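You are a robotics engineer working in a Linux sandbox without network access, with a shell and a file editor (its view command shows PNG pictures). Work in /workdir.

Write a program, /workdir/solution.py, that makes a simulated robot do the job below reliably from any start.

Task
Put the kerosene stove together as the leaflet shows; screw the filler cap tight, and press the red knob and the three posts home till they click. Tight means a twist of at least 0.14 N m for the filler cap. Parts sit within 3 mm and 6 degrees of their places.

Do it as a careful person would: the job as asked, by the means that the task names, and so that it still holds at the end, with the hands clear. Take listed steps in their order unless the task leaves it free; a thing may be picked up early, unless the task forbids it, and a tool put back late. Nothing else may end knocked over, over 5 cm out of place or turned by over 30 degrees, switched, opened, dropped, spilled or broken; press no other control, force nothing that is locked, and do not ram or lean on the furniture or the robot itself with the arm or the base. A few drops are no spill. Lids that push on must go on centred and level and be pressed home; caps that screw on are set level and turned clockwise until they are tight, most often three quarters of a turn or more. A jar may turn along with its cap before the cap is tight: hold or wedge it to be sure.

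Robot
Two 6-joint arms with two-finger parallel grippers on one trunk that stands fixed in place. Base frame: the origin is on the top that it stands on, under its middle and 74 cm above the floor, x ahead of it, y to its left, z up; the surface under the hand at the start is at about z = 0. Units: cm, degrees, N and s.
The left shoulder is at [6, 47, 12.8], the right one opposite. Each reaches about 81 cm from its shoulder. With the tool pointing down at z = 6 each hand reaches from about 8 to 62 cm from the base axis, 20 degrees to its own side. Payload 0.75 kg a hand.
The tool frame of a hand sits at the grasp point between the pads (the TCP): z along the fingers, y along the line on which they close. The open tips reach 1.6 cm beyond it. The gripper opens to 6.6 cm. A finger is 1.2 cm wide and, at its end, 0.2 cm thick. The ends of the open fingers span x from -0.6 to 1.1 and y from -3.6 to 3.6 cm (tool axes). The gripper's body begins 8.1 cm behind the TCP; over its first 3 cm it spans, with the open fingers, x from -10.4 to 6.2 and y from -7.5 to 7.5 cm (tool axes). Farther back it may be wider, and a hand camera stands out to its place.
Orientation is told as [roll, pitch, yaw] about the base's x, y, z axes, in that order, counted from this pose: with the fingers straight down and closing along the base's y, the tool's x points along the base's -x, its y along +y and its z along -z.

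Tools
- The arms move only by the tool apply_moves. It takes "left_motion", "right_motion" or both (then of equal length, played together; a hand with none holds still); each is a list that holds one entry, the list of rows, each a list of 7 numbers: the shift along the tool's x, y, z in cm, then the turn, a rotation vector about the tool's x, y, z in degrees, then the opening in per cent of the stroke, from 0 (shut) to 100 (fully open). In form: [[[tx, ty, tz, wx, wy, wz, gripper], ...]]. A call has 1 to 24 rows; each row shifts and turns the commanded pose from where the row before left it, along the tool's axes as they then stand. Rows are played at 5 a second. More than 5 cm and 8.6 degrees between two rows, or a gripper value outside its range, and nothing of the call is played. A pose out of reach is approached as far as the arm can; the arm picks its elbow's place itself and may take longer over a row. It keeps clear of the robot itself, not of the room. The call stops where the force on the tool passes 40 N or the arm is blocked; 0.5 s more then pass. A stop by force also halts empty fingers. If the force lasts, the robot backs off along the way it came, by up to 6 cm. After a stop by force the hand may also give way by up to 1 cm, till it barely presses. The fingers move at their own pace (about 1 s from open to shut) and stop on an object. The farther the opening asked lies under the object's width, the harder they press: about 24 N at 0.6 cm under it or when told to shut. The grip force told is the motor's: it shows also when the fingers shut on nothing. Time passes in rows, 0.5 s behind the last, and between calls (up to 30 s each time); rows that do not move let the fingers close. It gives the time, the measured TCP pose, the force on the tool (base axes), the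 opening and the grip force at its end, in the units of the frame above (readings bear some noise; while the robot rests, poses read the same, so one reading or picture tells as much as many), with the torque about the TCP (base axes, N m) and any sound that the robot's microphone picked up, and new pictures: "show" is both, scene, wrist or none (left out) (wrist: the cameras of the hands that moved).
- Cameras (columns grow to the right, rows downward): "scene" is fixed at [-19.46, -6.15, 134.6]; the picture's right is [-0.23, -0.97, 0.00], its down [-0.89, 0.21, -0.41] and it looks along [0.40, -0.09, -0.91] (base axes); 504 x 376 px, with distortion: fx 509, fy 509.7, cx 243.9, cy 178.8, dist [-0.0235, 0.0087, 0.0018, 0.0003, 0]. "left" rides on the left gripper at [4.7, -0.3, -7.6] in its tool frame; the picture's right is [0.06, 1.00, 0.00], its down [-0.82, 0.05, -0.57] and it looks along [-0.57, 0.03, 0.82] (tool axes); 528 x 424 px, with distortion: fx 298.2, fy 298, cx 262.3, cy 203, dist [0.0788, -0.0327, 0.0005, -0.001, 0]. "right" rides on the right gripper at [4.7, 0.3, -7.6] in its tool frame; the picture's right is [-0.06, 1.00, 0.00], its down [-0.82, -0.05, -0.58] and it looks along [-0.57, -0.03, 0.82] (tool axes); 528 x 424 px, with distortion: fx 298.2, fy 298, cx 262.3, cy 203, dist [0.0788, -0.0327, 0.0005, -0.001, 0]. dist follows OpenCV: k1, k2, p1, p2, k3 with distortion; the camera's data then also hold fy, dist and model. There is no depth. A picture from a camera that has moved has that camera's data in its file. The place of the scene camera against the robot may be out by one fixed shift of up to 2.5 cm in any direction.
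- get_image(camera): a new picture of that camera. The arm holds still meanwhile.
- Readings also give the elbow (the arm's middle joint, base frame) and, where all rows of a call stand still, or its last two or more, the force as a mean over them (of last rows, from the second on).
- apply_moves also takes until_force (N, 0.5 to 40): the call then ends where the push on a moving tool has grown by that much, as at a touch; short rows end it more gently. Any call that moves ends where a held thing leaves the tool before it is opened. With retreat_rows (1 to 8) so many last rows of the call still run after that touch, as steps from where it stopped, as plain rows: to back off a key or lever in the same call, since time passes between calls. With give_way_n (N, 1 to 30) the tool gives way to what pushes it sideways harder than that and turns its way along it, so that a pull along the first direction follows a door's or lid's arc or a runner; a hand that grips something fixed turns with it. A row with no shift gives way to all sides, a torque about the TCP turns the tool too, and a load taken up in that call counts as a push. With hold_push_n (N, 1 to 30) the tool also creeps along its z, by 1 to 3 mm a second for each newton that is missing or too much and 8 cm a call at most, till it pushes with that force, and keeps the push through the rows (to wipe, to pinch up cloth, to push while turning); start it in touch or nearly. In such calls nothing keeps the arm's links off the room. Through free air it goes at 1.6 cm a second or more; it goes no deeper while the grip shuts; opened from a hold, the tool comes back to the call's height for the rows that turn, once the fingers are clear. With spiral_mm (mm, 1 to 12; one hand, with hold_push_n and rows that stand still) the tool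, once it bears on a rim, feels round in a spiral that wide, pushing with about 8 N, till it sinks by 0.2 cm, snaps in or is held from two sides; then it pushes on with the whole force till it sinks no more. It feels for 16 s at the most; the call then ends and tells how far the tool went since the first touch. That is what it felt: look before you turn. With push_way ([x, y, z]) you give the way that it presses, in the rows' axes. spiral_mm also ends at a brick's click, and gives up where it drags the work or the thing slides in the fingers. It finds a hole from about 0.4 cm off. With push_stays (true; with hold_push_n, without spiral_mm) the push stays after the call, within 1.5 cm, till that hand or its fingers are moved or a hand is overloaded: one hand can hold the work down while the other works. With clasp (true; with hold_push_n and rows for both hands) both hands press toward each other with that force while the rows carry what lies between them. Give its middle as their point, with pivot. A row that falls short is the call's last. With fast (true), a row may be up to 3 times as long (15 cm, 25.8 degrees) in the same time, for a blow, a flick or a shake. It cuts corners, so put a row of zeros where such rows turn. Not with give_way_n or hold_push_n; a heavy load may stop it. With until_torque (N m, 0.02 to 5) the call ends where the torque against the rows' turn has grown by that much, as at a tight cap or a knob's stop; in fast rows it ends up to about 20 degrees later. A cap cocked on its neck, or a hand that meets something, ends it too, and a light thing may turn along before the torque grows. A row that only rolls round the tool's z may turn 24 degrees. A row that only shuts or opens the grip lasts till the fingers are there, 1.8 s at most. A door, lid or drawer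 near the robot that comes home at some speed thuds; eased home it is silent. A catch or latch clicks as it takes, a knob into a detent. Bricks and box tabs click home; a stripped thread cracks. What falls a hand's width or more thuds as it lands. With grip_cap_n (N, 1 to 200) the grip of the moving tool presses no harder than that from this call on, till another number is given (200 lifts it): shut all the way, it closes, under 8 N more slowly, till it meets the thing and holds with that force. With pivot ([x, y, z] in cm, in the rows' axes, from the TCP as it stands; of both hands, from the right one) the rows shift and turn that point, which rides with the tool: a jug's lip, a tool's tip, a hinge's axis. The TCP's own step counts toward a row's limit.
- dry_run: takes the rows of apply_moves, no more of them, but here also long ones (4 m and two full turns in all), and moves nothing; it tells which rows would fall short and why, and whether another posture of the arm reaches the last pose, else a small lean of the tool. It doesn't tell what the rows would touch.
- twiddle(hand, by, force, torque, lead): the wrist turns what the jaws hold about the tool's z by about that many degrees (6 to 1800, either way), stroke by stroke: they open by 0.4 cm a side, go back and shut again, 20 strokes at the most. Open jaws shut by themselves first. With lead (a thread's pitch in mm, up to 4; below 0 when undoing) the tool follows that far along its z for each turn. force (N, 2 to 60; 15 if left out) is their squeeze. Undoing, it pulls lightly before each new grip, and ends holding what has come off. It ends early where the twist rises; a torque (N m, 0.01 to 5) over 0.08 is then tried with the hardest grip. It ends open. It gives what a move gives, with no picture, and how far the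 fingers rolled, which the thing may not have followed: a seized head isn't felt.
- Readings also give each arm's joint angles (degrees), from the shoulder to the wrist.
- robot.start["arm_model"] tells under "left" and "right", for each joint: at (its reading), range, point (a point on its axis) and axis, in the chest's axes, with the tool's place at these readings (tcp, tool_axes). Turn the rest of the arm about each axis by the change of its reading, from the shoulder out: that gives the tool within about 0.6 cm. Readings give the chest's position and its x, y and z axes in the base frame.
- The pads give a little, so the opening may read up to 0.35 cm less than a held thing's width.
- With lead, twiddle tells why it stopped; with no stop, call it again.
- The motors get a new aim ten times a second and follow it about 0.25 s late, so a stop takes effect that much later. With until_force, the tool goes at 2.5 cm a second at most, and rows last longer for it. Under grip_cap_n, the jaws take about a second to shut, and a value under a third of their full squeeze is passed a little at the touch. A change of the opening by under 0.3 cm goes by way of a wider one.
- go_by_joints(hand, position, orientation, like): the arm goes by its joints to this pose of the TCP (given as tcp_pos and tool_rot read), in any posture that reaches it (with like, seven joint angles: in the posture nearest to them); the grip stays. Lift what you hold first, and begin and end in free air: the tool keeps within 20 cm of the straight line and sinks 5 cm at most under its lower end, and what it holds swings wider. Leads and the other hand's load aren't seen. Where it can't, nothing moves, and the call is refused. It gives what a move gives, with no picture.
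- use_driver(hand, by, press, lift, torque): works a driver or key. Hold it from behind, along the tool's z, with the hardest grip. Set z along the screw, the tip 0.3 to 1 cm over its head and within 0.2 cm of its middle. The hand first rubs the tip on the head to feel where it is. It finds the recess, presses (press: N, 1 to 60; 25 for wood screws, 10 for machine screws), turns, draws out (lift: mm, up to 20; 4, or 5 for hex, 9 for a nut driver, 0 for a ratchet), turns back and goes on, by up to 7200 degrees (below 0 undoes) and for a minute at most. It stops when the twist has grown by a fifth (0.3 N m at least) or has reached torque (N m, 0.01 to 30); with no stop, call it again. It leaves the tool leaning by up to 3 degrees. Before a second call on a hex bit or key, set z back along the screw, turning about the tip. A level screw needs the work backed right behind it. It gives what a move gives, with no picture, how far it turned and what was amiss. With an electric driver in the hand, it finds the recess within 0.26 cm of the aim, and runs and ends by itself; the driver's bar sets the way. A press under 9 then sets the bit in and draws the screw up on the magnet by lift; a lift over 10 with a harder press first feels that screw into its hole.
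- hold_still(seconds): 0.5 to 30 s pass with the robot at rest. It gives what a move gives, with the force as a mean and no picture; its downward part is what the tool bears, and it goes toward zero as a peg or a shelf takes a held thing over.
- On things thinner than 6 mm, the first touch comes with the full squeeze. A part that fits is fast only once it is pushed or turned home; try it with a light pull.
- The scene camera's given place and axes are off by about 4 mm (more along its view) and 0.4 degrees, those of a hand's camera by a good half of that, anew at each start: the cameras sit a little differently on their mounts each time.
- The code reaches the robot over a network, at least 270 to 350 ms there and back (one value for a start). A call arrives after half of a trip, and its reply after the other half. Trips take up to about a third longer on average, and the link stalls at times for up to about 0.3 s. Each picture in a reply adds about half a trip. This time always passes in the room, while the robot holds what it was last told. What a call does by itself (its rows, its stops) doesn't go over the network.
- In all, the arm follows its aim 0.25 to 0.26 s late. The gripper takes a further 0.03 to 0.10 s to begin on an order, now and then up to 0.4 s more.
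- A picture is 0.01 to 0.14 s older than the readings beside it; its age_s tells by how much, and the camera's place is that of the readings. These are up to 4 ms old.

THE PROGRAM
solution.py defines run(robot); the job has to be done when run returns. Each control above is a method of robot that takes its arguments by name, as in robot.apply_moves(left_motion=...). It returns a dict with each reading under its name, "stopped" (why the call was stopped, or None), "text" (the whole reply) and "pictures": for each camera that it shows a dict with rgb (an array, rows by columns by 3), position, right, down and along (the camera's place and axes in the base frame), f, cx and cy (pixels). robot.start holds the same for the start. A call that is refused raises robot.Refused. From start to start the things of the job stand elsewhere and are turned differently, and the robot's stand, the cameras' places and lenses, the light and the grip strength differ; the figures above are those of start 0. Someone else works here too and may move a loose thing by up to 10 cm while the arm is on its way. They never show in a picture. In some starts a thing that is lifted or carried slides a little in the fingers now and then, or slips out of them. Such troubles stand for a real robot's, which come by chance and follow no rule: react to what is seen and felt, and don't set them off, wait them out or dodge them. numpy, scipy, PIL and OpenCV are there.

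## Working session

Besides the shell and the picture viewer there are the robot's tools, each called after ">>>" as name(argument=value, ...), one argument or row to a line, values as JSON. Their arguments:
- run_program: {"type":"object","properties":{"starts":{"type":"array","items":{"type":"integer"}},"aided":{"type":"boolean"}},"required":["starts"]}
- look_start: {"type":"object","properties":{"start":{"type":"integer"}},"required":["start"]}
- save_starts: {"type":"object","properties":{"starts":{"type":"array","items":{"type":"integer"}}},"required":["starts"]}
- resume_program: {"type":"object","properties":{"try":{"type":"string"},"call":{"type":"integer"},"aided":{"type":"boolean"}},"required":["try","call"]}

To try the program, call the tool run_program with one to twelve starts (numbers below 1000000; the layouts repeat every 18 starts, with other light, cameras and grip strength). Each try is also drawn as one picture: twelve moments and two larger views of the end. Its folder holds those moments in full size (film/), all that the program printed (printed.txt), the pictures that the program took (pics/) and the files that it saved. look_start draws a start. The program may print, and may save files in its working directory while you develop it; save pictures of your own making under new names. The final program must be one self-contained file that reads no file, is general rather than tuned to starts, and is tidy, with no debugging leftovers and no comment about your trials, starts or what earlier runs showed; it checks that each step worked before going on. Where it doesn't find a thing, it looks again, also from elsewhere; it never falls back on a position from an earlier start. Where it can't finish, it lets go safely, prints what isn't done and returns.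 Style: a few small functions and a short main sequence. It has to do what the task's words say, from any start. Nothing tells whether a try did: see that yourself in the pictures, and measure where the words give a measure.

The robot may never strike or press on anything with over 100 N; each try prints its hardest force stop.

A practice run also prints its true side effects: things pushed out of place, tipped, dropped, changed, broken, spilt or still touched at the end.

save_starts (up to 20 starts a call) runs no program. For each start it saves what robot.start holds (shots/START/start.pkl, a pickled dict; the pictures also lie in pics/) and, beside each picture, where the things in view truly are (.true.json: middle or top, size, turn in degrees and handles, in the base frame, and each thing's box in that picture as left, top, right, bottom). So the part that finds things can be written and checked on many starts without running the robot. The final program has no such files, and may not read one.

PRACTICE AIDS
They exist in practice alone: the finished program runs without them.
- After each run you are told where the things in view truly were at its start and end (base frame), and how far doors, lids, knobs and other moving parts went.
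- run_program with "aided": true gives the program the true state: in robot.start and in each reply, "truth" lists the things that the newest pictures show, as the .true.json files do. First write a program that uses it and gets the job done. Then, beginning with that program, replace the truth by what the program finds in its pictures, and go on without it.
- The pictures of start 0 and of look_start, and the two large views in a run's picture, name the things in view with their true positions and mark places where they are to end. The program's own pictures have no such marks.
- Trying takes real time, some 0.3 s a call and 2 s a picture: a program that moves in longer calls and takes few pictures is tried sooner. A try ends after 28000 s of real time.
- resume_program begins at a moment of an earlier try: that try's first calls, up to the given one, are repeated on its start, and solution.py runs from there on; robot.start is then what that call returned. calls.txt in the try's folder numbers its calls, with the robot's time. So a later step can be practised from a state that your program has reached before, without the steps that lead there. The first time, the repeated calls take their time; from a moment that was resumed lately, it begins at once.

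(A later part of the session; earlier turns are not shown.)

```bash
cd /workdir; for s in 44 45 46 47 48 49; do echo "== $s"; grep -E "TROUBLE|Trace|Error|real|left the|thud" runs/013_start$s/log.txt | cut -c1-220; done; ls runs/013_start45
```

```text
== 44
[219 449] TROUBLE the tube has caught on a rim
[235 473] TROUBLE the tube has caught on a rim
[273 539] TROUBLE the tube has caught on a rim
[288 561] TROUBLE the tube has caught on a rim
[327 634] TROUBLE the tube has caught on a rim
[369 707] TROUBLE the tube has caught on a rim
[382 726] TROUBLE the tube has caught on a rim
[394 744] TROUBLE the tube has caught on a rim
[669 1266] real 1636.42 cpu 146.65
== 45
[157 324]   >> apply_moves stopped in row 5 (right hand): the held thing left the tool; the commanded pose is now the measured one
[157 324] TROUBLE the arm was stopped
[268 524] TROUBLE the tube has not gone home
[298 572] TROUBLE the tube does not sit in its place
[370 687] TROUBLE the fingers missed the tube
[397 727] TROUBLE the tube has caught on a rim
[413 750] TROUBLE the tube has caught on a rim
[443 798] TROUBLE the tube does not sit in its place
[508 892] TROUBLE the tube was not found
[510 903] real 1164.2 cpu 99.7
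== 46
[563 1050] real 1439.7 cpu 120.51
== 47
[153 313]   >> apply_moves stopped in row 5 (right hand): the held thing left the tool; the commanded pose is now the measured one
[153 313] TROUBLE the arm was stopped
[217 426] TROUBLE the tube has caught on a rim
[420 795] TROUBLE the narrow sleeve is not where it was
[493 909] TROUBLE the narrow sleeve is not where it was
[536 978] TROUBLE the narrow sleeve is not where it was
[579 1047] TROUBLE the narrow sleeve is not where it was
[622 1116] TROUBLE the narrow sleeve is not where it was
[665 1185] TROUBLE the narrow sleeve is not where it was
[708 1254] TROUBLE the narrow sleeve is not where it was
[710 1256] real 1473.39 cpu 150.0
== 48
[81 163] TROUBLE the knob has caught on a rim
[529 1050] real 1396.25 cpu 114.91
== 49
[92 166] TROUBLE the knob was not found
[156 263] TROUBLE the knob was not found
[220 360] TROUBLE the knob was not found
[284 459] TROUBLE the knob was not found
[322 527] TROUBLE the knob is not where it was
[640 1120] TROUBLE the plate has not gone home
[902 1593] real 1943.11 cpu 178.27
calls.txt
cp
film
film.png
log.pkl
log.txt
ov
pics
printed.txt
solution.py
```

```bash
cd /workdir && awk -F'[][ ]' '$2>=200 && $2<=300' runs/013_start44/log.txt | grep -vE "   play|^\[[0-9 ]*\] view" | cut -c1-200 | head -90
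```

```text
[200 412] lower -0.1 1 rel [ 0.04  0.05 -0.1   0.59  0.06 -0.03] F [-0.7, 0.3, 8.8] w 1.06
[204 418] stove 0.55 737 [-0.01  0.01 -0.   -0.03 -0.04 -0.02]
[204 418] check 0.57 56 [-0.03  0.03 -0.03 -0.2  -0.45  0.  ]
[204 418] truth [('stove tank', 32.8, -23.7, 0.0, 0, -90.0), ('wick tube', 32.8, -20.3, 5.0, 0, -31.0)]
[204 418] CHECKPOINT 204 tube
[204 418] grasp tube cost 3.7 lean 24.0 heading -4.53 [24.2  1.2  0.5]
[207 426] rack 0.42 474 [ 0.01  0.08 -0.07 -0.01  0.05  0.05] far 0.43
[207 426] found 0.38 57 [ 0.02  0.09 -0.07 -0.17  0.13 -0.  ]
[209 431] at grip [ 0.2  -0.05  0.11  0.07  0.06  0.01]
[210 432] closed 1.06 30.0 moved [ 0.03  0.04  0.03 -0.2  -0.    0.  ]
[214 441] load 0.45 43 [ 0.02 -0.01  0.01  0.   -0.36  0.01] first 0.45
[214 441] stove 0.59 606 [-0.    0.04 -0.02 -0.02 -0.02  0.08]
[216 444] load 0.45 43 [-0.01 -0.01 -0.02  0.26 -0.25 -0.18] first 0.45
[216 444] stove 0.57 515 [ 0.   -0.02 -0.04 -0.02 -0.01 -0.04]
[218 447] load 0.48 43 [ 0.05  0.01  0.03  0.2  -0.62 -0.17] first 0.48
[218 447] stove 0.55 424 [-0.01 -0.04 -0.04 -0.04 -0.04  0.01]
[218 447] trim [ 0.02  0.05 -0.01] tilt [-0.38 -0.72] z 2.17
[219 449] lower 1.25 0.0 rel [ 0.18  0.02  1.68 -0.12 -1.35  0.3 ] F [-2.9, -0.7, 10.5] w 1.06
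[219 449] TROUBLE the tube has caught on a rim
[226 458] load 0.49 44 [ 0.06 -0.01  0.01 -0.33  0.89  0.26] first 0.49
[226 458] stove 0.58 616 [ 0.02  0.05 -0.01 -0.02 -0.02 -0.11]
[228 462] load 0.47 43 [ 0.02 -0.   -0.    0.04 -0.01 -0.03] first 0.47
[228 462] stove 0.57 516 [-0.01 -0.04 -0.02 -0.03 -0.02 -0.02]
[230 465] load 0.5 42 [ 0.    0.01  0.02  0.23 -0.61 -0.18] first 0.5
[230 465] stove 0.55 429 [ 0.01 -0.   -0.03 -0.05 -0.02  0.03]
[230 465] trim [-0.08  0.14 -0.  ] tilt [-0.31 -0.65] z 2.17
[231 467] trim [-0.09  0.03 -0.01] tilt [-0.04 -0.75] z 2.15
[232 468] trim [-0.09  0.02 -0.01] tilt [-0.04 -0.75] z 2.15
[233 470] trim [-0.09  0.01 -0.01] tilt [-0.04 -0.75] z 2.16
[235 473] lower 1.25 0.0 rel [ 0.12 -0.01  1.6  -0.05 -1.28  0.27] F [-1.5, -2.2, 7.2] w 1.06
[235 473] TROUBLE the tube has caught on a rim
[242 482] load 0.5 42 [-0.   -0.01  0.   -0.23  0.27  0.17] first 0.5
[242 482] stove 0.59 606 [ 0.    0.05 -0.03 -0.02 -0.01  0.04]
[244 485] load 0.47 42 [-0.01 -0.    0.    0.24 -0.05 -0.18] first 0.47
[244 485] stove 0.57 522 [-0.   -0.04 -0.04 -0.02 -0.02 -0.03]
[246 488] load 0.51 42 [ 0.02  0.    0.01 -0.07 -0.2   0.05] first 0.51
[246 488] stove 0.55 424 [-0.01  0.01 -0.04 -0.03 -0.02  0.01]
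[246 488] trim [-0.02 -0.16 -0.03] tilt [ 0.05 -0.12] z 2.23
[247 490] trim [ 0.    0.01 -0.01] tilt [-0.32 -0.02] z 2.2
[248 492] lower 1.25 0.0 rel [ 0.04 -0.06  1.19 -0.34 -0.16  0.28] F [0.2, 1.4, 2.5] w 1.05
[249 493] lower 0.3 0.0 rel [ 0.02 -0.05  0.39 -0.28 -0.29 -0.04] F [0.5, -0.1, 1.6] w 1.05
[249 493] trim [-0.02  0.05  0.  ] tilt [-0.28 -0.29] z 0.39
[250 495] lower -0.1 1 rel [ 0.01 -0.03  0.05 -0.29 -0.51 -0.07] F [-1.5, -1.2, 5.4] w 1.05
[254 501] stove 0.6 740 [ 0.01  0.04 -0.03 -0.02 -0.02  0.04]
[254 501] check 0.62 57 [-0.02  0.   -0.05  0.12 -0.32  0.  ]
[254 501] truth [('stove tank', 32.8, -23.7, 0.0, 0, -90.0), ('wick tube', 29.8, -22.0, 5.0, 0, 89.0)]
[254 501] CHECKPOINT 254 tube
[254 501] grasp tube cost 1.94 lean 8.0 heading 55.52 [20.13  6.62  0.5 ]
[257 510] rack 0.37 441 [-0.09 -0.18 -0.02 -0.02  0.01  0.32] far 0.37
[257 510] found 0.48 57 [-0.23 -0.02 -0.02  0.02 -0.03 -0.  ]
[259 514] at grip [ 0.18  0.06  0.15 -0.05  0.17  0.15]
[260 516] closed 1.06 30.7 moved [ 0.02 -0.03  0.06  0.    0.1  -0.  ]
[264 525] load 0.51 34 [-0.01  0.01  0.01 -0.02 -1.26 -0.02] first 0.51
[264 525] stove 0.57 519 [-0.01 -0.04 -0.04 -0.   -0.   -0.04]
[266 528] load 0.49 35 [ 0.05 -0.02  0.04  0.14 -1.39 -0.  ] first 0.49
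[266 528] stove 0.55 429 [ 0.01 -0.02 -0.05 -0.01  0.01 -0.02]
[268 531] load 0.44 34 [ 0.01 -0.    0.01 -0.08  0.32  0.01] first 0.44
[268 531] stove 0.53 381 [ 0.   -0.   -0.04 -0.01  0.01 -0.02]
[268 531] trim [ 0.01  0.14 -0.  ] tilt [0.05 0.34] z 2.11
[269 533] trim [0.17 0.04 0.01] tilt [0.44 0.45] z 2.09
[270 535] trim [-0.    0.14 -0.01] tilt [-0.05  0.24] z 2.12
[271 536] trim [-0.09  0.05 -0.01] tilt [-0.05  0.04] z 2.14
[273 539] lower 1.25 0.0 rel [ 0.1  -0.03  1.78  0.04 -0.16  0.09] F [-1.2, -2.6, 9.2] w 1.06
[273 539] TROUBLE the tube has caught on a rim
[280 548] load 0.49 34 [ 0.   -0.01 -0.   -0.25  0.73  0.05] first 0.49
[280 548] stove 0.59 519 [-0.01  0.01 -0.05  0.01  0.    0.08]
[282 552] load 0.52 35 [-0.   -0.02  0.    0.13  0.07 -0.  ] first 0.52
[282 552] stove 0.56 429 [ 0.02 -0.01 -0.03 -0.03  0.01 -0.02]
[284 555] load 0.43 35 [ 0.    0.01  0.   -0.    0.33 -0.01] first 0.43
[284 555] stove 0.53 402 [-0.03  0.   -0.03 -0.03  0.02 -0.06]
[284 555] trim [ 0.14 -0.12  0.01] tilt [0.28 0.29] z 2.36
[285 557] trim [ 0.07  0.1  -0.01] tilt [-0.22  0.58] z 2.3
[286 558] trim [ 0.06  0.09 -0.01] tilt [-0.22  0.48] z 2.31
[287 559] trim [-0.01  0.05 -0.01] tilt [-0.22  0.38] z 2.34
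[288 561] lower 1.25 0.0 rel [ 0.23 -0.07  1.75 -0.33 -0.52 -0.06] F [-1.7, -1.5, 9.6] w 1.06
[288 561] TROUBLE the tube has caught on a rim
[295 570] load 0.52 36 [ 0.   -0.   -0.01 -0.26  1.5   0.05] first 0.52
[295 570] stove 0.59 509 [ 0.01 -0.   -0.03 -0.    0.    0.07]
[297 574] load 0.52 37 [-0.   -0.01  0.01  0.06 -0.32 -0.  ] first 0.52
[297 574] stove 0.55 434 [ 0.04  0.03 -0.04 -0.02  0.01 -0.03]
[299 577] load 0.52 36 [-0.    0.   -0.   -0.02  0.77  0.  ] first 0.52
[299 577] stove 0.55 399 [-0.03 -0.05 -0.03 -0.02  0.01  0.04]
[299 577] trim [-0.03  0.03 -0.01] tilt [-0.09  0.62] z 2.33
[300 579] lower 1.25 0.0 rel [ 0.   -0.02  1.24 -0.02  0.63 -0.01] F [0.4, 0.0, 1.5] w 1.06
```

```bash
cd /workdir && awk -F'[][ ]' '$2>=148 && $2<=275' runs/013_start45/log.txt | grep -vE "^\[[0-9 ]*\] view|trim" | cut -c1-230 | awk 'NR<=32 || !/   play/' | head -90
```

```text
[149 308]    play 39 miss [ 0.13  0.2   0.46 -0.36 -0.35  0.24] cm [-0.07 -0.14 -0.37] w 4.21 F [0.9, 3.9, -0.2]
[149 308] twist -140 -0.1 [0.9, 3.9, -0.2] 4.21 [-0.07 -0.14 -0.36]
[150 309]    play 1 miss [ 0.1   0.16  0.48 -0.07  0.1   0.21] cm [-0.22 -0.24 -0.35] w 2.62 F [-2.3, -1.3, -4.1]
[151 312]    play 5 miss [-0.06  0.23  0.45  0.06  0.36  0.27] cm [-0.2  -0.35 -0.38] w 2.62 F [-2.8, -6.3, 0.1]
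[151 312] twist -102 0.09 [-2.8, -6.3, 0.1] 2.62 [-0.2  -0.35 -0.38]
[152 314]    play 5 miss [ 0.07  0.23  0.49 -0.12  0.53 -0.52] cm [-0.28 -0.39 -0.4 ] w 2.6 F [-4.0, -4.5, 0.8]
[152 314] twist -64 0.09 [-4.0, -4.5, 0.8] 2.6 [-0.27 -0.39 -0.4 ]
[153 316]    play 5 miss [ 0.11  0.21  0.55  0.11  0.49 -0.33] cm [-0.38 -0.35 -0.41] w 2.62 F [-1.2, -1.3, 1.3]
[153 316] twist -26 0.1 [-1.2, -1.3, 1.3] 2.62 [-0.38 -0.35 -0.41]
[154 318]    play 5 miss [ 0.25  0.12  0.75  0.27  0.08 -0.36] cm [-0.48 -0.23 -0.44] w 2.6 F [0.0, 1.5, 2.0]
[154 318] twist 12 0.16 [0.0, 1.5, 2.0] 2.6 [-0.48 -0.23 -0.45]
[155 320]    play 5 miss [ 0.61  0.16  0.69  0.26  0.02 -0.52] cm [-0.67 -0.05 -0.44] w 2.65 F [1.1, 2.2, 2.0]
[155 320] twist 50 0.24 [1.1, 2.2, 2.0] 2.65 [-0.67 -0.05 -0.44]
[156 323]    play 5 miss [ 1.45  0.39  0.32  0.48 -0.48 -0.3 ] cm [-1.05  0.61 -0.44] w 2.2 F [1.3, 9.6, 0.8]
[156 323] twist 88 0.02 [1.3, 9.6, 0.8] 2.2 [-1.05  0.62 -0.44]
[157 324]   >> apply_moves stopped in row 5 (right hand): the held thing left the tool; the commanded pose is now the measured one
[157 324] TROUBLE the arm was stopped
[158 326]    play 4 miss [-0.06 -0.16 -0.66 -0.2   0.    0.05] cm [0.28 0.22 0.44] w 0.0 F [-0.8, -0.4, -1.1]
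[159 328]    play 1 miss [ 0.01 -0.13 -0.26  0.04 -0.05  0.02] cm [0.06 0.14 0.23] w 6.59 F [-0.4, -0.5, -1.7]
[160 330]    play 1 miss [-0.34 -0.58  0.34  0.   -0.16 -0.44] cm [-0.19  0.2   0.17] w 6.59 F [-2.5, 0.9, -0.6]
[162 332]    play 2 miss [-0.09 -0.21  0.19 -0.   -0.23 -0.03] cm [-0.03  0.05  0.03] w 6.59 F [-2.9, 1.3, -2.4]
[163 333] stove 0.57 666 [ 0.52 -1.17  0.01  0.    0.04  0.06]
[163 333] check 0.57 66 [ 0.04  0.09 -0.25 -0.57  0.1   0.  ]
[163 333] truth [('stove tank', 33.5, -19.2, 0.0, 0, -90.0)]
[167 345]    play 41 miss [ 0.16 -0.05 -0.08 -0.16 -0.1   0.47] cm [-0.01  0.1   0.07] w 6.59 F [-1.1, -0.4, 1.1]
[168 347]    play 2 miss [ 0.04  0.12 -0.03  0.27  0.11 -0.48] cm [-0.11  0.05 -0.07] w 6.59 F [-0.2, -1.3, -0.2]
[168 347] twist -156 0.04 [-0.2, -1.3, -0.2] 6.59 [-0.11  0.05 -0.07]
[169 348]    play 2 miss [ 0.03  0.02  0.15  0.14 -0.19 -0.05] cm [-0.07  0.03 -0.09] w 6.59 F [-0.8, -1.3, -1.4]
[169 348] twist -148 0.05 [-0.8, -1.3, -1.4] 6.59 [-0.07  0.03 -0.09]
[170 350]    play 2 miss [ 0.02  0.04 -0.15  0.11  0.25 -0.34] cm [-0.05  0.02  0.05] w 6.59 F [-2.4, -2.2, -0.8]
[170 350] twist -140 0.05 [-2.4, -2.2, -0.8] 6.59 [-0.05  0.02  0.05]
[171 352]    play 4 miss [ 0.04  0.23 -0.23 -0.04  0.19 -0.15] cm [ 0.01  0.05 -0.05] w 4.2 F [-0.3, 0.3, 1.0]
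[173 356] twist -102 0.3 [-2.4, -2.1, 2.0] 2.7 [-0.21  0.1  -0.16]
[174 358] twist -64 0.21 [-1.4, -3.0, 0.5] 2.67 [-0.09  0.16 -0.15]
[177 363] stove 0.54 88 [-0.02 -0.    0.03  0.01  0.01  0.01]
[177 363] check 0.68 64 [ 0.    0.02 -0.07 -0.03  0.35  0.  ]
[177 363] truth [('stove tank', 33.5, -19.2, 0.0, 0, -90.0)]
[177 363] CHECKPOINT 177 tube
[177 363] grasp tube cost 1.65 lean 8.0 heading 78.76 [21.82 -2.25  0.5 ]
[180 370] rack 0.59 681 [-0.02  0.06  0.05  0.05  0.    0.18] far 0.59
[180 370] found 0.6 57 [ 0.04 -0.    0.04 -0.06 -0.23 -0.  ]
[182 375] at grip [-0.01 -0.03 -0.   -0.14  0.25  0.01]
[183 376] closed 1.06 30.4 moved [ 0.04  0.03  0.   -0.    0.1   0.  ]
[187 383] load 0.5 32 [-0.07 -0.   -0.04 -0.17 -0.01  0.04] first 0.5
[187 383] stove 0.7 279 [-0.01  0.02 -0.    0.    0.01  0.02]
[189 386] load 0.5 32 [-0.02  0.   -0.01 -0.16 -0.72  0.04] first 0.5
[189 386] stove 0.68 283 [-0.01 -0.03 -0.01 -0.    0.01  0.02]
[191 389] load 0.51 32 [-0.01  0.   -0.   -0.03 -0.23  0.01] first 0.51
[191 389] stove 0.68 283 [-0.    0.02  0.01  0.    0.   -0.08]
[195 395] lower 1.25 0.0 rel [ 0.06  0.01  1.4   0.17 -0.31  0.05] F [2.1, 0.3, 0.8] w 1.06
[196 396] lower 0.3 0.0 rel [ 0.01  0.01  0.39  0.2  -0.01 -0.  ] F [0.4, -0.6, 1.0] w 1.06
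[197 398] lower -0.1 1 rel [ 0.03  0.03  0.04  0.2  -0.31  0.03] F [0.8, 2.0, 1.4] w 1.06
[201 403] stove 0.7 356 [ 0.   -0.03 -0.02 -0.01  0.02 -0.01]
[201 403] check 0.62 57 [-0.02  0.02 -0.02 -0.   -0.28  0.  ]
[201 403] truth [('stove tank', 33.5, -19.2, 0.0, 0, -90.0), ('wick tube', 36.4, -17.5, 5.0, 0, 45.0)]
[201 403] CHECKPOINT 201 tube
[201 403] grasp tube cost 2.6 lean 8.0 heading 48.95 [22.79  2.7   0.5 ]
[204 411] rack 0.55 656 [ 0.   -0.01  0.07  0.01 -0.02 -0.06] far 0.55
[204 411] found 0.58 57 [-0.01 -0.    0.06 -0.08 -0.19 -0.  ]
[206 415] at grip [ 0.01  0.15 -0.01  0.02 -0.11 -0.1 ]
[207 417] closed 1.06 30.1 moved [ 0.01 -0.04  0.03  0.1   0.1   0.  ]
[211 425] load 0.55 32 [-0.07 -0.01 -0.03  0.18 -0.47 -0.04] first 0.55
[211 425] stove 0.65 489 [ 0.02  0.03  0.01 -0.    0.02  0.08]
[213 428] load 0.58 34 [-0.01 -0.02  0.01  0.06 -0.15 -0.  ] first 0.58
[213 428] stove 0.62 383 [ 0.02  0.    0.02  0.01  0.02 -0.  ]
[215 430] load 0.62 33 [ 0.    0.02 -0.   -0.46  0.14  0.09] first 0.62
[215 430] stove 0.59 374 [-0.02  0.    0.01  0.01  0.02 -0.02]
[218 435] lower 1.25 0.0 rel [ 0.03  0.08  1.42  0.67 -0.16 -0.44] F [0.1, -1.1, 4.1] w 1.06
[219 437] lower 0.3 0.0 rel [ 0.02  0.05  0.38  0.56 -0.24 -0.29] F [0.3, 0.6, 1.2] w 1.06
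[221 439] lower -0.1 1 rel [ 0.05  0.05 -0.1   0.24 -0.33 -0.01] F [-0.4, 0.4, -0.2] w 1.06
[225 445] stove 0.65 715 [-0.02 -0.03  0.01  0.    0.01 -0.03]
[225 445] check 0.62 57 [-0.02  0.02  0.01 -0.52 -0.32  0.  ]
[225 445] truth [('stove tank', 33.5, -19.2, 0.0, 0, -90.0), ('wick tube', 33.5, -15.7, 5.0, 0, -28.0), ('wick tube', 36.4, -17.5, 5.0, 0, 45.0)]
[225 445] CHECKPOINT 225 tube
[225 445] grasp tube cost 3.73 lean 24.0 heading -11.11 [27.2   1.83  0.5 ]
[228 453] rack 0.52 462 [ 0.06  0.05  0.07  0.   -0.04 -0.16] far 0.52
[228 453] found 0.63 57 [ 0.04  0.04  0.06  0.08 -0.68 -0.  ]
[230 457] at grip [-0.05  0.11 -0.13 -0.11 -0.21 -0.16]
[231 459] closed 1.06 29.8 moved [-0.03 -0.01 -0.03  0.24  0.    0.1 ]
[235 466] load 0.58 39 [-0.09 -0.01 -0.05  0.26 -0.13 -0.21] first 0.58
[235 466] stove 0.62 543 [ 0.04  0.02 -0.   -0.04  0.02 -0.19]
[237 469] load 0.52 41 [-0.05  0.   -0.05  0.07  1.03 -0.05] first 0.52
[237 469] stove 0.62 501 [ 0.01  0.    0.01 -0.04  0.02 -0.06]
[239 472] load 0.44 40 [-0.   -0.01 -0.01 -0.1   0.09  0.09] first 0.44
[239 472] stove 0.6 422 [-0.01  0.04  0.02 -0.05 -0.01  0.1 ]
[244 480] lower 1.25 0.0 rel [ 0.03 -0.06  1.36  0.05 -0.    0.27] F [1.1, 0.5, 2.5] w 1.06
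[245 481] lower 0.3 0.0 rel [ 0.02 -0.02  0.43 -0.02  0.13 -0.01] F [0.4, 0.2, 1.9] w 1.06
[246 483] lower -0.1 1 rel [ 0.04 -0.03 -0.   -0.01  0.04  0.01] F [0.1, -0.5, 4.2] w 1.06
[250 488] stove 0.63 713 [-0.01 -0.07  0.   -0.04  0.03 -0.05]
[250 488] check 0.67 57 [-0.01 -0.01  0.01 -0.17 -0.24 -0.  ]
```

```bash
cd /workdir && awk -F'[][ ]' '$2>=144 && $2<=200' runs/013_start47/log.txt | grep -vE "^\[[0-9 ]*\] view|trim" | cut -c1-230 | awk 'NR<=26 || !/   play/' | head -60
```

```text
[145 297]    play 39 miss [ 0.2   0.53 -0.26 -0.29  0.16  0.6 ] cm [-0.02  0.06 -0.26] w 4.21 F [1.8, 1.7, -0.8]
[145 297] twist -140 -0.03 [1.8, 1.7, -0.8] 4.21 [-0.02  0.07 -0.26]
[146 298]    play 1 miss [ 0.07  0.51 -0.26 -0.14  0.2   0.52] cm [ 0.01  0.03 -0.24] w 2.62 F [2.5, 2.8, 0.3]
[147 301]    play 5 miss [-0.01  0.52 -0.23 -0.13  0.43  0.15] cm [-0.   -0.08 -0.27] w 2.62 F [-3.0, -5.7, 0.2]
[147 301] twist -102 0.04 [-3.0, -5.7, 0.2] 2.62 [ 0.   -0.08 -0.27]
[148 303]    play 5 miss [-0.05  0.49 -0.14  0.02  0.56  0.36] cm [-0.07 -0.15 -0.28] w 2.62 F [-3.2, -5.7, -0.5]
[148 303] twist -64 0.05 [-3.2, -5.7, -0.5] 2.62 [-0.07 -0.15 -0.28]
[149 305]    play 5 miss [ 0.05  0.43 -0.02 -0.    0.64  0.25] cm [-0.18 -0.18 -0.29] w 2.62 F [-3.4, -5.8, 0.6]
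[149 305] twist -26 0.09 [-3.4, -5.8, 0.6] 2.62 [-0.17 -0.19 -0.3 ]
[150 307]    play 5 miss [0.16 0.38 0.1  0.06 0.46 0.05] cm [-0.26 -0.12 -0.31] w 2.62 F [-0.1, 0.0, 3.3]
[150 307] twist 12 0.16 [-0.1, 0.0, 3.3] 2.62 [-0.26 -0.13 -0.32]
[151 310]    play 5 miss [ 0.53  0.47 -0.01 -0.02  0.37  0.24] cm [-0.42  0.07 -0.33] w 2.67 F [-0.4, 2.2, 0.6]
[151 310] twist 50 0.21 [-0.4, 2.2, 0.6] 2.67 [-0.41  0.08 -0.33]
[152 312]    play 5 miss [ 1.31  0.54 -0.1   0.45 -0.25  0.08] cm [-0.86  0.67 -0.33] w 2.25 F [-0.5, 5.7, 0.0]
[152 312] twist 88 0.08 [-0.5, 5.7, 0.0] 2.25 [-0.85  0.7  -0.34]
[153 313]   >> apply_moves stopped in row 5 (right hand): the held thing left the tool; the commanded pose is now the measured one
[153 313] TROUBLE the arm was stopped
[154 315]    play 4 miss [-0.03 -0.58 -0.15 -0.14 -0.19  0.05] cm [0.15 0.09 0.49] w 0.0 F [0.0, 0.1, -2.6]
[155 317]    play 1 miss [ 0.   -0.2   0.03  0.05 -0.56 -0.  ] cm [0.09 0.16 0.13] w 6.6 F [1.6, 2.9, -0.6]
[156 319]    play 1 miss [-0.3  -0.48  0.32  0.1  -0.04 -0.18] cm [-0.2   0.14  0.12] w 6.6 F [-2.6, 0.0, -1.3]
[158 321]    play 2 miss [-0.17 -0.21  0.18 -0.1  -0.22 -0.23] cm [-0.03  0.13  0.03] w 6.6 F [-3.6, -0.1, -3.1]
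[159 322] stove 0.57 673 [ 0.48 -0.91  0.    0.03  0.03 -0.64]
[159 322] check 0.5 66 [ 0.04  0.08 -0.21 -0.58  0.24  0.  ]
[159 322] truth [('stove tank', 33.3, -19.5, 0.0, 0, -89.0), ('filler cap', 29.2, -12.8, 5.3, 0, 66.0)]
[163 334]    play 41 miss [ 0.17  0.23  0.66  0.   -0.32  0.16] cm [-0.24 -0.13 -0.48] w 6.6 F [-3.3, -3.0, -0.9]
[164 336]    play 2 miss [ 0.12  0.13  0.31  0.06 -0.18 -0.17] cm [-0.15 -0.03 -0.24] w 6.6 F [-1.7, -1.7, -0.8]
[164 336] twist -156 0.05 [-1.7, -1.7, -0.8] 6.6 [-0.15 -0.02 -0.25]
[165 337] twist -148 0.04 [-1.9, -1.6, -1.6] 6.6 [-0.07 -0.01 -0.14]
[166 339] twist -140 0.06 [-1.1, -0.6, -0.3] 6.6 [-0.05  0.06 -0.09]
[169 345] twist -102 0.3 [-2.0, -3.9, 1.2] 2.71 [-0.11  0.1  -0.11]
[170 347] twist -64 0.2 [-2.2, -2.1, 1.0] 2.69 [-0.05  0.18 -0.1 ]
[173 352] stove 0.49 82 [ 0.    0.04  0.02  0.01  0.01 -0.27]
[173 352] check 0.58 65 [-0.01 -0.01 -0.09 -0.02 -0.06  0.  ]
[173 352] truth [('stove tank', 33.3, -19.5, 0.0, 0, -89.0)]
[173 352] CHECKPOINT 173 tube
[173 352] grasp tube cost 1.82 lean 8.0 heading 90.09 [25.97 -5.78  0.5 ]
[176 358] rack 0.59 640 [ 0.17  0.06  0.07  0.06 -0.    0.22] far 0.59
[176 358] found 0.57 56 [ 0.04 -0.19  0.06 -0.16 -0.41 -0.  ]
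[178 363] at grip [-0.06  0.09  0.02 -0.2  -0.01  0.05]
[179 364] closed 1.06 27.9 moved [-0.04 -0.02  0.03  0.01 -0.11  0.09]
[183 371] load 0.6 30 [-0.03  0.01 -0.   -0.41 -0.79  0.11] first 0.6
[183 371] stove 0.66 263 [-0.03 -0.1   0.    0.01  0.    0.18]
[185 373] load 0.55 30 [-0.    0.    0.01  0.04 -0.   -0.01] first 0.55
[185 373] stove 0.68 249 [ 0.03 -0.    0.01  0.01  0.01  0.08]
[187 376] load 0.59 30 [-0.   -0.    0.    0.08  0.24 -0.02] first 0.59
[187 376] stove 0.64 254 [-0.03  0.01  0.    0.02  0.02 -0.13]
[192 383] lower 1.25 0.0 rel [-0.    0.01  1.23  0.26  0.09  0.25] F [0.7, 1.4, 2.4] w 1.06
[193 385] lower 0.3 0.0 rel [ 0.03  0.02  0.38  0.22 -0.04  0.18] F [0.8, 0.0, 1.2] w 1.06
[194 386] lower -0.1 1 rel [ 0.01  0.03 -0.05  0.25 -0.13  0.25] F [1.5, 0.5, 2.2] w 1.06
[198 392] stove 0.66 331 [-0.03 -0.03  0.01  0.01  0.01  0.  ]
[198 392] check 0.6 57 [-0.02  0.01 -0.04  0.11 -0.42  0.  ]
[198 392] truth [('stove tank', 33.3, -19.5, 0.0, 0, -89.0), ('wick tube', 36.2, -17.8, 5.0, 0, 47.0)]
[198 392] CHECKPOINT 198 tube
[198 392] grasp tube cost 2.45 lean 8.0 heading 60.31 [26.14 -0.73  0.5 ]
```

```bash
cd /workdir && for s in 45 47 46; do echo == $s; grep -E "twist|stove 0" runs/013_start$s/log.txt | awk -F'[][ ]' '$2<160' | grep -A100 twist | cut -c1-120 | head -44; done
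```

```text
== 45
[110 208] twist -156 0.07 [-2.2, -1.6, 0.1] 6.55 [ 0.08 -0.08 -0.01]
[111 210] twist -148 0.05 [-0.1, -1.6, -0.2] 6.55 [ 0.05 -0.08 -0.02]
[112 211] twist -140 0.06 [-2.4, -3.4, -0.9] 6.55 [-0.02 -0.06 -0.01]
[115 217] twist -102 0.08 [-0.6, -0.9, 0.7] 2.66 [-0.1   0.06 -0.18]
[116 219] twist -64 0.07 [-2.2, -1.1, 0.6] 2.65 [-0.11  0.09 -0.19]
[117 222] twist -26 0.07 [0.9, 2.8, 1.3] 2.65 [-0.07  0.12 -0.18]
[118 224] twist 12 0.07 [3.4, 6.8, 0.6] 2.65 [-0.02  0.08 -0.2 ]
[119 226] twist 50 0.1 [3.4, 5.5, 0.6] 2.65 [ 0.05  0.07 -0.21]
[120 228] twist 88 0.06 [4.5, 4.3, 2.5] 2.65 [ 0.05 -0.03 -0.21]
[121 231] twist 126 0.06 [4.4, 4.2, 2.8] 2.65 [-0.   -0.06 -0.2 ]
[122 233] twist 164 0.06 [-0.9, -3.5, 1.5] 2.65 [-0.04 -0.08 -0.22]
[125 245] twist -140 -0.05 [0.8, 1.2, -1.4] 4.26 [-0.09 -0.19 -0.38]
[127 249] twist -102 0.08 [-1.4, -3.7, -0.1] 2.63 [-0.22 -0.05 -0.38]
[128 251] twist -64 0.1 [-2.2, -2.3, -0.7] 2.63 [-0.18  0.02 -0.39]
[129 253] twist -26 0.07 [-0.4, 1.3, 0.4] 2.62 [-0.14  0.05 -0.4 ]
[130 255] twist 12 0.1 [2.2, 3.9, 0.9] 2.62 [-0.1   0.01 -0.37]
[131 258] twist 50 0.08 [2.6, 3.9, 0.9] 2.62 [-0.13 -0.08 -0.37]
[132 260] twist 88 0.07 [2.9, 2.8, 2.8] 2.62 [-0.12 -0.17 -0.39]
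[133 262] twist 126 0.08 [3.5, 2.9, 1.6] 2.62 [-0.17 -0.19 -0.4 ]
[134 264] twist 164 0.1 [-1.9, -4.2, 0.4] 2.62 [-0.24 -0.22 -0.39]
[137 276] twist -140 -0.07 [1.9, 3.8, -0.7] 4.21 [ 0.05 -0.08 -0.37]
[139 280] twist -102 0.09 [-3.7, -6.2, 0.3] 2.62 [-0.13 -0.32 -0.36]
[140 282] twist -64 0.07 [-3.6, -5.0, 1.2] 2.62 [-0.22 -0.4  -0.36]
[141 285] twist -26 0.12 [-0.9, -2.0, 3.6] 2.6 [-0.3  -0.31 -0.37]
[142 287] twist 12 0.04 [1.0, 2.3, 2.7] 2.6 [-0.4  -0.19 -0.38]
[143 289] twist 50 0.03 [-0.9, 2.2, 0.5] 2.6 [-0.44 -0.05 -0.38]
[144 291] twist 88 0.07 [2.2, 3.9, 0.7] 2.6 [-0.4   0.09 -0.4 ]
[145 294] twist 126 0.09 [4.4, 7.3, 0.6] 2.6 [-0.28  0.15 -0.42]
[146 296] twist 164 0.04 [0.4, 0.2, 0.4] 2.6 [-0.3  -0.02 -0.42]
[149 308] twist -140 -0.1 [0.9, 3.9, -0.2] 4.21 [-0.07 -0.14 -0.36]
[151 312] twist -102 0.09 [-2.8, -6.3, 0.1] 2.62 [-0.2  -0.35 -0.38]
[152 314] twist -64 0.09 [-4.0, -4.5, 0.8] 2.6 [-0.27 -0.39 -0.4 ]
[153 316] twist -26 0.1 [-1.2, -1.3, 1.3] 2.62 [-0.38 -0.35 -0.41]
[154 318] twist 12 0.16 [0.0, 1.5, 2.0] 2.6 [-0.48 -0.23 -0.45]
[155 320] twist 50 0.24 [1.1, 2.2, 2.0] 2.65 [-0.67 -0.05 -0.44]
[156 323] twist 88 0.02 [1.3, 9.6, 0.8] 2.2 [-1.05  0.62 -0.44]
== 47
[106 198] twist -156 0.04 [-0.2, 0.7, -0.4] 6.6 [-0.04  0.16 -0.09]
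[107 199] twist -148 0.08 [-0.6, -1.5, 0.7] 6.6 [-0.02  0.09 -0.09]
[108 201] twist -140 0.02 [-2.0, -3.3, -1.2] 6.6 [ 0.    0.01 -0.05]
[111 207] twist -102 0.07 [-3.2, -3.5, 0.6] 2.65 [-0.04  0.08 -0.08]
[112 209] twist -64 0.09 [-2.3, -2.0, 1.5] 2.65 [-0.04  0.1  -0.08]
[113 211] twist -26 0.1 [-1.4, -1.6, 1.7] 2.65 [-0.01  0.09 -0.07]
[114 213] twist 12 0.11 [1.8, 4.6, 3.7] 2.65 [ 0.01  0.09 -0.08]
[115 216] twist 50 0.09 [2.2, 3.5, 2.9] 2.65 [ 0.01  0.05 -0.1 ]
[116 218] twist 88 0.08 [3.4, 3.9, 4.1] 2.65 [ 0.01  0.02 -0.1 ]
[117 220] twist 126 0.03 [3.1, 3.4, 2.6] 2.65 [-0.01  0.02 -0.1 ]
[118 222] twist 164 0.08 [1.6, 0.9, 1.4] 2.65 [-0.04  0.01 -0.12]
[121 234] twist -140 -0.03 [2.3, 3.7, 0.6] 4.23 [ 0.13  0.01 -0.33]
[123 238] twist -102 0.06 [-1.4, -2.9, -0.2] 2.62 [-0.03 -0.03 -0.33]
[124 240] twist -64 0.05 [-2.6, -4.7, 0.5] 2.62 [-0.07 -0.07 -0.33]
[125 242] twist -26 0.05 [-4.1, -5.8, 0.1] 2.62 [-0.11 -0.07 -0.33]
[126 245] twist 12 0.1 [1.3, 3.5, 2.9] 2.62 [-0.15 -0.03 -0.35]
[127 247] twist 50 0.1 [0.8, 2.2, 2.0] 2.62 [-0.17 -0.01 -0.36]
[128 249] twist 88 0.04 [2.1, 3.9, 0.7] 2.62 [-0.16  0.04 -0.33]
[129 251] twist 126 0.08 [3.6, 4.0, 0.2] 2.62 [-0.14  0.08 -0.35]
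[130 254] twist 164 0.08 [2.7, 3.2, 1.1] 2.62 [-0.06  0.08 -0.33]
[133 265] twist -140 -0.05 [2.4, 3.7, -0.3] 4.21 [ 0.04  0.09 -0.23]
[135 269] twist -102 0.08 [-3.1, -5.3, 0.0] 2.62 [-0.01 -0.08 -0.23]
[136 272] twist -64 0.04 [-5.3, -8.1, 1.5] 2.62 [-0.07 -0.14 -0.24]
[137 274] twist -26 0.08 [-3.7, -6.0, 2.3] 2.62 [-0.16 -0.15 -0.25]
[138 276] twist 12 0.06 [-1.2, -0.9, 2.3] 2.6 [-0.26 -0.08 -0.26]
[139 278] twist 50 0.06 [-0.3, 0.1, 2.8] 2.6 [-0.28  0.01 -0.26]
[140 280] twist 88 0.06 [1.8, 2.3, 2.5] 2.6 [-0.27  0.1  -0.26]
[141 283] twist 126 0.09 [3.0, 3.4, 1.4] 2.6 [-0.2   0.15 -0.29]
[142 285] twist 164 0.06 [2.1, 1.0, -0.3] 2.6 [-0.11  0.13 -0.32]
[145 297] twist -140 -0.03 [1.8, 1.7, -0.8] 4.21 [-0.02  0.07 -0.26]
[147 301] twist -102 0.04 [-3.0, -5.7, 0.2] 2.62 [ 0.   -0.08 -0.27]
[148 303] twist -64 0.05 [-3.2, -5.7, -0.5] 2.62 [-0.07 -0.15 -0.28]
[149 305] twist -26 0.09 [-3.4, -5.8, 0.6] 2.62 [-0.17 -0.19 -0.3 ]
[150 307] twist 12 0.16 [-0.1, 0.0, 3.3] 2.62 [-0.26 -0.13 -0.32]
[151 310] twist 50 0.21 [-0.4, 2.2, 0.6] 2.67 [-0.41  0.08 -0.33]
[152 312] twist 88 0.08 [-0.5, 5.7, 0.0] 2.25 [-0.85  0.7  -0.34]
[159 322] stove 0.57 673 [ 0.48 -0.91  0.    0.03  0.03 -0.64]
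== 46
[108 199] twist -156 0.01 [1.4, 0.9, 0.0] 6.59 [0.06 0.17 0.02]
[109 201] twist -148 0.04 [-0.4, -1.4, -1.2] 6.59 [-0.08 -0.03 -0.07]
[110 202] twist -140 0.03 [-1.4, -0.1, -0.8] 6.59 [-0.01 -0.01 -0.08]
[113 208] twist -102 0.06 [-2.7, -2.2, 2.8] 2.72 [-0.1   0.07  0.06]
[114 210] twist -64 0.09 [-2.2, -3.1, 1.5] 2.72 [-0.05  0.09  0.06]
[115 212] twist -26 0.11 [-2.1, -1.9, 2.7] 2.72 [-0.01  0.09  0.04]
[116 215] twist 12 0.12 [0.6, 0.3, 2.2] 2.72 [0.05 0.08 0.03]
[117 217] twist 50 0.12 [4.1, 5.9, 2.2] 2.72 [0.05 0.03 0.03]
[118 219] twist 88 0.09 [1.9, 3.2, 2.6] 2.72 [ 0.05 -0.03  0.02]
[119 221] twist 126 0.08 [2.2, 2.3, 4.9] 2.72 [-0.01 -0.06  0.03]
[120 224] twist 164 0.03 [1.6, 0.7, -0.1] 2.72 [-0.08 -0.06  0.03]
[123 235] twist -140 -0.05 [1.3, 3.3, 0.1] 4.22 [-0.16  0.04 -0.29]
[125 239] twist -102 0.08 [-0.7, -2.4, -0.2] 2.69 [-0.07  0.03 -0.3 ]
[126 242] twist -64 0.09 [-0.3, -1.8, -0.2] 2.69 [-0.08  0.03 -0.31]
[127 244] twist -26 0.1 [-0.7, -1.1, 0.4] 2.69 [-0.06  0.01 -0.29]
[128 246] twist 12 0.09 [0.6, 0.7, 0.6] 2.69 [-0.03  0.02 -0.28]
[129 248] twist 50 0.08 [3.3, 4.7, -0.5] 2.69 [-0.04 -0.03 -0.28]
[130 250] twist 88 0.06 [2.5, 4.1, 0.9] 2.69 [-0.05 -0.06 -0.27]
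[131 253] twist 126 0.06 [2.4, 3.2, -0.1] 2.69 [-0.08 -0.06 -0.31]
[132 255] twist 164 0.06 [1.4, 1.9, 2.9] 2.69 [-0.09 -0.06 -0.3 ]
[135 266] twist -140 -0.06 [2.2, 4.4, 0.0] 4.19 [-0.13  0.09 -0.29]
[137 271] twist -102 0.06 [-0.7, -3.0, 0.7] 2.69 [-0.12 -0.02 -0.28]
[138 273] twist -64 0.07 [-2.1, -2.6, -0.2] 2.69 [-0.09 -0.03 -0.29]
[139 275] twist -26 0.09 [-1.4, -1.8, 1.0] 2.69 [-0.09 -0.02 -0.28]
[140 277] twist 12 0.08 [-0.9, -1.0, 0.5] 2.69 [-0.07 -0.04 -0.29]
[141 280] twist 50 0.07 [1.3, 2.2, 0.2] 2.69 [-0.09 -0.06 -0.28]
[142 282] twist 88 0.04 [2.5, 3.5, -0.1] 2.69 [-0.1  -0.06 -0.28]
[143 284] twist 126 0.05 [2.3, 3.5, -0.2] 2.69 [-0.08 -0.06 -0.3 ]
[144 286] twist 164 0.08 [2.1, 1.6, 1.6] 2.69 [-0.11 -0.04 -0.35]
[147 298] twist -140 0.02 [0.6, 1.9, -0.9] 4.19 [-0.22 -0.05 -0.27]
[149 302] twist -102 0.07 [-1.9, -1.6, -0.2] 2.66 [-0.11 -0.02 -0.27]
[150 304] twist -64 0.06 [-0.9, -3.8, -0.3] 2.66 [-0.11 -0.04 -0.3 ]
[151 306] twist -26 0.05 [-2.8, -2.5, 0.4] 2.66 [-0.12 -0.06 -0.33]
[152 309] twist 12 0.23 [-0.4, -0.5, 0.9] 2.66 [-0.13 -0.06 -0.34]
[153 311] twist 50 0.18 [1.8, 2.5, 0.3] 2.66 [-0.14 -0.06 -0.38]
[156 315] stove 0.57 458 [-0.09 -0.07 -0.   -0.02  0.01  0.38]
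```

```bash
cd /workdir && awk -F'[][ ]' '$2>=250 && $2<=445' runs/013_start45/log.txt | grep -vE "survey|fits|   play" | cut -c1-200 | head -120
```

```text
[250 488] stove 0.63 713 [-0.01 -0.07  0.   -0.04  0.03 -0.05]
[250 488] view 52 tube 0.63 713
[250 488] check 0.67 57 [-0.01 -0.01  0.01 -0.17 -0.24 -0.  ]
[250 488] view 53 check 0.67
[250 488] truth [('stove tank', 33.5, -19.2, 0.0, 0, -90.0), ('wick tube', 30.6, -17.5, 5.0, 0, 90.0)]
[250 488] CHECKPOINT 250 tube
[250 488] grasp tube cost 2.25 lean 16.0 heading 48.73 [23.83  7.65  0.5 ]
[253 497] rack 0.54 444 [-0.03 -0.03  0.04  0.04 -0.   -0.01] far 0.54
[253 497] found 0.59 56 [-0.04  0.01  0.04 -0.11 -0.36 -0.  ]
[253 497] view 54 pre tube 0.59
[255 501] at grip [ 0.14 -0.06  0.14  0.07  0.39  0.  ]
[256 503] closed 1.06 29.7 moved [ 0.23 -0.04  0.17  0.01  0.6   0.11]
[260 511] load 0.42 34 [  0.22  -0.02   0.77   0.35 -14.15  -0.1 ] first 0.27
[260 511] stove 0.65 550 [-0.04  0.01 -0.01 -0.01  0.01  0.21]
[260 511] view 55 tube 0.65 550
[262 514] load 0.37 34 [-0.   -0.01  0.    0.07 -0.65 -0.01] first 0.37
[262 514] stove 0.62 432 [ 0.01  0.05 -0.   -0.01  0.02 -0.05]
[262 514] view 56 tube 0.62 432
[264 518] load 0.41 34 [ 0.   -0.    0.   -0.05 -0.11  0.  ] first 0.41
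[264 518] stove 0.6 409 [-0.02 -0.02 -0.   -0.01  0.02  0.  ]
[264 518] view 57 tube 0.60 409
[264 518] trim [ 0.05  0.02 -0.02] tilt [ 0.07 -0.08] z 2.14
[265 520] lower 1.25 0.0 rel [-0.03  0.01  1.25  0.09 -0.18  0.34] F [0.7, 1.2, 1.9] w 1.06
[266 522] lower 0.3 0.0 rel [ 0.08  0.04  0.53  0.1  -0.48  0.39] F [0.7, 0.2, 5.9] w 1.06
[266 522] trim [-0.03 -0.09 -0.02] tilt [ 0.1  -0.48] z 0.53
[267 523] trim [-0.01  0.01 -0.01] tilt [ 0.   -0.28] z 0.58
[268 524] lower -0.1 1 rel [ 0.38 -0.02  0.38 -0.01 -1.18  0.23] F [0.6, 0.9, 9.7] w 1.06
[268 524] TROUBLE the tube has not gone home
[275 534] load 0.37 35 [ 0.07 -0.    0.01  0.15  1.84  0.01] first 0.37
[275 534] stove 0.61 502 [-0.   -0.02 -0.    0.    0.01  0.01]
[275 534] view 58 tube 0.61 502
[277 537] load 0.36 41 [ 0.04  0.03  0.41 -0.59  6.41  0.15] first 0.3
[277 537] stove 0.59 460 [ 0.03  0.01  0.01 -0.01  0.01 -0.02]
[277 537] view 59 tube 0.59 460
[279 540] load 0.43 37 [-0.04 -0.01 -0.01  0.3  -6.88 -0.09] first 0.23
[279 540] stove 0.6 468 [-0.02  0.03  0.01 -0.01  0.    0.  ]
[279 540] view 60 tube 0.60 468
[281 544] load 0.39 42 [ 0.02 -0.01 -0.    0.08  6.23 -0.02] first 0.31
[281 544] stove 0.61 436 [-0.02 -0.01 -0.   -0.01  0.01 -0.  ]
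[281 544] view 61 tube 0.61 436
[282 546] trim [0.04 0.1  0.  ] tilt [0.07 0.05] z 2.1
[283 547] trim [0.01 0.07 0.  ] tilt [-0.03 -0.04] z 2.11
[284 548] trim [0.01 0.06 0.  ] tilt [-0.04 -0.05] z 2.12
[285 549] trim [0.01 0.05 0.  ] tilt [-0.04 -0.05] z 2.12
[286 551] lower 1.25 0.0 rel [-0.02  0.    1.34 -0.02 -0.05 -0.07] F [0.9, 0.5, 2.1] w 1.06
[287 552] lower 0.3 0.0 rel [ 0.04 -0.01  0.34 -0.09  0.04 -0.13] F [0.1, 1.3, 1.0] w 1.06
[287 552] trim [-0.03 -0.03  0.01] tilt [-0.09  0.04] z 0.34
[288 554] lower -0.1 1 rel [ 0.07  0.01 -0.   -0.09 -0.26 -0.09] F [0.7, 0.2, 3.5] w 1.06
[292 560] stove 0.64 874 [ 0.03 -0.07 -0.01 -0.02  0.01 -0.04]
[292 560] view 62 tube 0.64 874
[292 560] check 0.28 57 [-0.   -0.05 -0.    0.31 -0.04 -0.  ]
[292 560] view 63 check 0.28
[295 565] stove 0.62 915 [ 0.01  0.06 -0.02 -0.02  0.02  0.01]
[295 565] view 64 tube 0.62 915
[295 565] check 0.2 58 [-0.03 -0.   -0.04  0.08 -0.58 -0.  ]
[295 565] view 65 check 0.20
[298 572] stove 0.62 931 [-0.05 -0.   -0.02 -0.01  0.01  0.07]
[298 572] view 66 tube 0.62 931
[298 572] check 0.24 57 [-0.02 -0.01 -0.06  0.01 -0.34  0.  ]
[298 572] view 67 check 0.24
[298 572] truth [('stove tank', 33.5, -19.2, 0.0, 0, -90.0), ('wick tube', 31.1, -20.1, 6.0, 25, 91.0)]
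[298 572] TROUBLE the tube does not sit in its place
[363 666] grasp tube cost 4.16 lean 8.0 heading 93.67 [ 31.92 -19.94   4.93]
[366 679] found 0.36 62 [ 0.44 -0.08  0.02 -0.1   0.04 -0.  ]
[366 679] view 88 pre tube 0.36
[368 683] at grip [-0.16 -0.24 -0.81  0.68 -0.54  0.05]
[369 685] closed 0.0 22.6 moved [-0.24  0.21 -0.06 -0.31  0.2  -0.68]
[370 687] TROUBLE the fingers missed the tube
[375 694] grasp tube cost 6.24 lean 8.0 heading 93.67 [ 31.98 -19.5    4.95]
[378 698] found 0.62 32 [ 1.59  0.99  0.    0.05 -0.13 -0.  ]
[378 698] view 89 pre tube 0.62
[380 702] at grip [ 0.03  0.05 -0.02 -0.17  0.09 -0.19]
[381 704] closed 1.05 30.3 moved [ 0.05 -0.02  0.06 -0.    0.1  -0.  ]
[385 710] load 0.65 30 [-0.09  0.01 -0.04 -0.15 -0.89  0.03] first 0.65
[385 710] stove 0.62 474 [ 0.01  0.07 -0.   -0.01  0.02  0.08]
[385 710] view 90 tube 0.62 474
[387 713] load 0.59 30 [-0.01 -0.    0.   -0.1  -0.36  0.03] first 0.59
[387 713] stove 0.59 409 [-0.    0.02  0.01 -0.01  0.02  0.05]
[387 713] view 91 tube 0.59 409
[389 716] load 0.51 30 [ 0.    0.   -0.   -0.06 -0.09  0.01] first 0.51
[389 716] stove 0.59 386 [ 0.02  0.02  0.   -0.02  0.02  0.  ]
[389 716] view 92 tube 0.59 386
[391 718] load 0.53 28 [ 0.   -0.   -0.   -0.11 -0.49  0.03] first 0.53
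[391 718] stove 0.6 386 [-0.01 -0.03  0.   -0.01  0.02 -0.12]
[391 718] view 93 tube 0.60 386
[392 720] trim [-0.12 -0.19 -0.  ] tilt [ 0.16 -0.71] z 2.54
[393 722] trim [-0.01 -0.14 -0.01] tilt [ 0.17 -0.21] z 2.55
[394 723] trim [ 0.   -0.13 -0.01] tilt [ 0.17 -0.11] z 2.57
[395 724] trim [ 0.01 -0.13 -0.01] tilt [ 0.17 -0.11] z 2.57
[397 727] lower 1.25 0.0 rel [ 0.25  0.18  1.57  0.39 -0.81  0.31] F [-1.6, 0.5, 14.0] w 1.06
[397 727] TROUBLE the tube has caught on a rim
[404 736] load 0.42 18 [  0.06  -0.01   0.04  -0.05 -14.52   0.02] first 0.16
[404 736] stove 0.63 481 [-0.03 -0.02 -0.01 -0.02  0.01  0.02]
[404 736] view 94 tube 0.63 481
[406 739] load 0.63 37 [ -0.14   0.    -0.07  -0.24 -16.2   -0.1 ] first 0.36
[406 739] stove 0.61 432 [ 0.02  0.04  0.01 -0.01  0.02  0.03]
[406 739] view 95 tube 0.61 432
[408 742] load 0.69 36 [-0.    0.   -0.01  0.04 -0.78  0.03] first 0.69
[408 742] stove 0.58 387 [ 0.01  0.02  0.03 -0.01  0.02 -0.05]
[408 742] view 96 tube 0.58 387
[410 745] load 0.6 36 [ 0.06 -0.01  0.03 -0.    0.38  0.01] first 0.6
[410 745] stove 0.59 386 [-0.   -0.01  0.01 -0.02  0.01  0.06]
[410 745] view 97 tube 0.59 386
[411 747] trim [-0.04 -0.08  0.01] tilt [ 0.13 -0.41] z 2.67
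[412 748] trim [ 0.   -0.06 -0.  ] tilt [ 0.31 -0.4 ] z 2.7
[413 750] lower 1.25 0.0 rel [ 0.39  0.02  1.83  0.32 -1.39  0.27] F [3.4, 3.5, 19.7] w 1.06
[413 750] TROUBLE the tube has caught on a rim
[420 760] load 0.46 39 [-0.33 -0.04  0.27 -0.18 -5.9   0.44] first 0.04
[420 760] stove 0.57 343 [-0.03 -0.   -0.    0.01  0.01  0.14]
[420 760] view 98 tube 0.57 343
[422 763] load 0.48 39 [ 0.   -0.    0.    0.   -0.07  0.04] first 0.48
[422 763] stove 0.61 296 [-0.    0.01  0.02  0.01  0.02  0.04]
[422 763] view 99 tube 0.61 296
[424 766] load 0.49 41 [ 0.01  0.    0.01 -0.02 -0.01 -0.06] first 0.49
[424 766] stove 0.6 308 [ 0.04 -0.01  0.01  0.01  0.01  0.04]
[424 766] view 100 tube 0.60 308
[426 769] load 0.48 43 [ 0.   -0.    0.   -0.02 -0.09  0.  ] first 0.48
[426 769] stove 0.59 293 [-0.    0.04  0.02  0.01  0.02 -0.04]
[426 769] view 101 tube 0.59 293
[426 769] trim [ 0.01  0.04 -0.01] tilt [-0.18  0.11] z 2.08
```

```bash
cd /workdir && cat ov.py | head -30; python3 ov.py 013_start45 0.6 3 54 55 57 59 60 61 63 88 89
```

```text
import sys,cv2,numpy as np
# ov.py run scale ncols n... -> v/a.png   (n may be run:n)
run=sys.argv[1]; s=float(sys.argv[2]); n=int(sys.argv[3]); ims=[]
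for a in sys.argv[4:]:
    if ':' in a: run,a=a.split(':')
    lo,_,hi=a.partition('-')
    for k in range(int(lo),int(hi or lo)+1):
        im=cv2.imread(f'/workdir/runs/{run}/ov/{k:03d}.jpg')
        if im is not None: ims.append(cv2.resize(im,(int(1056*s),int(848*s)),interpolation=cv2.INTER_AREA))
while len(ims)%n: ims.append(ims[0]*0)
cv2.imwrite('/workdir/v/a.png',np.vstack([np.hstack(ims[i:i+n]) for i in range(0,len(ims),n)]))
```

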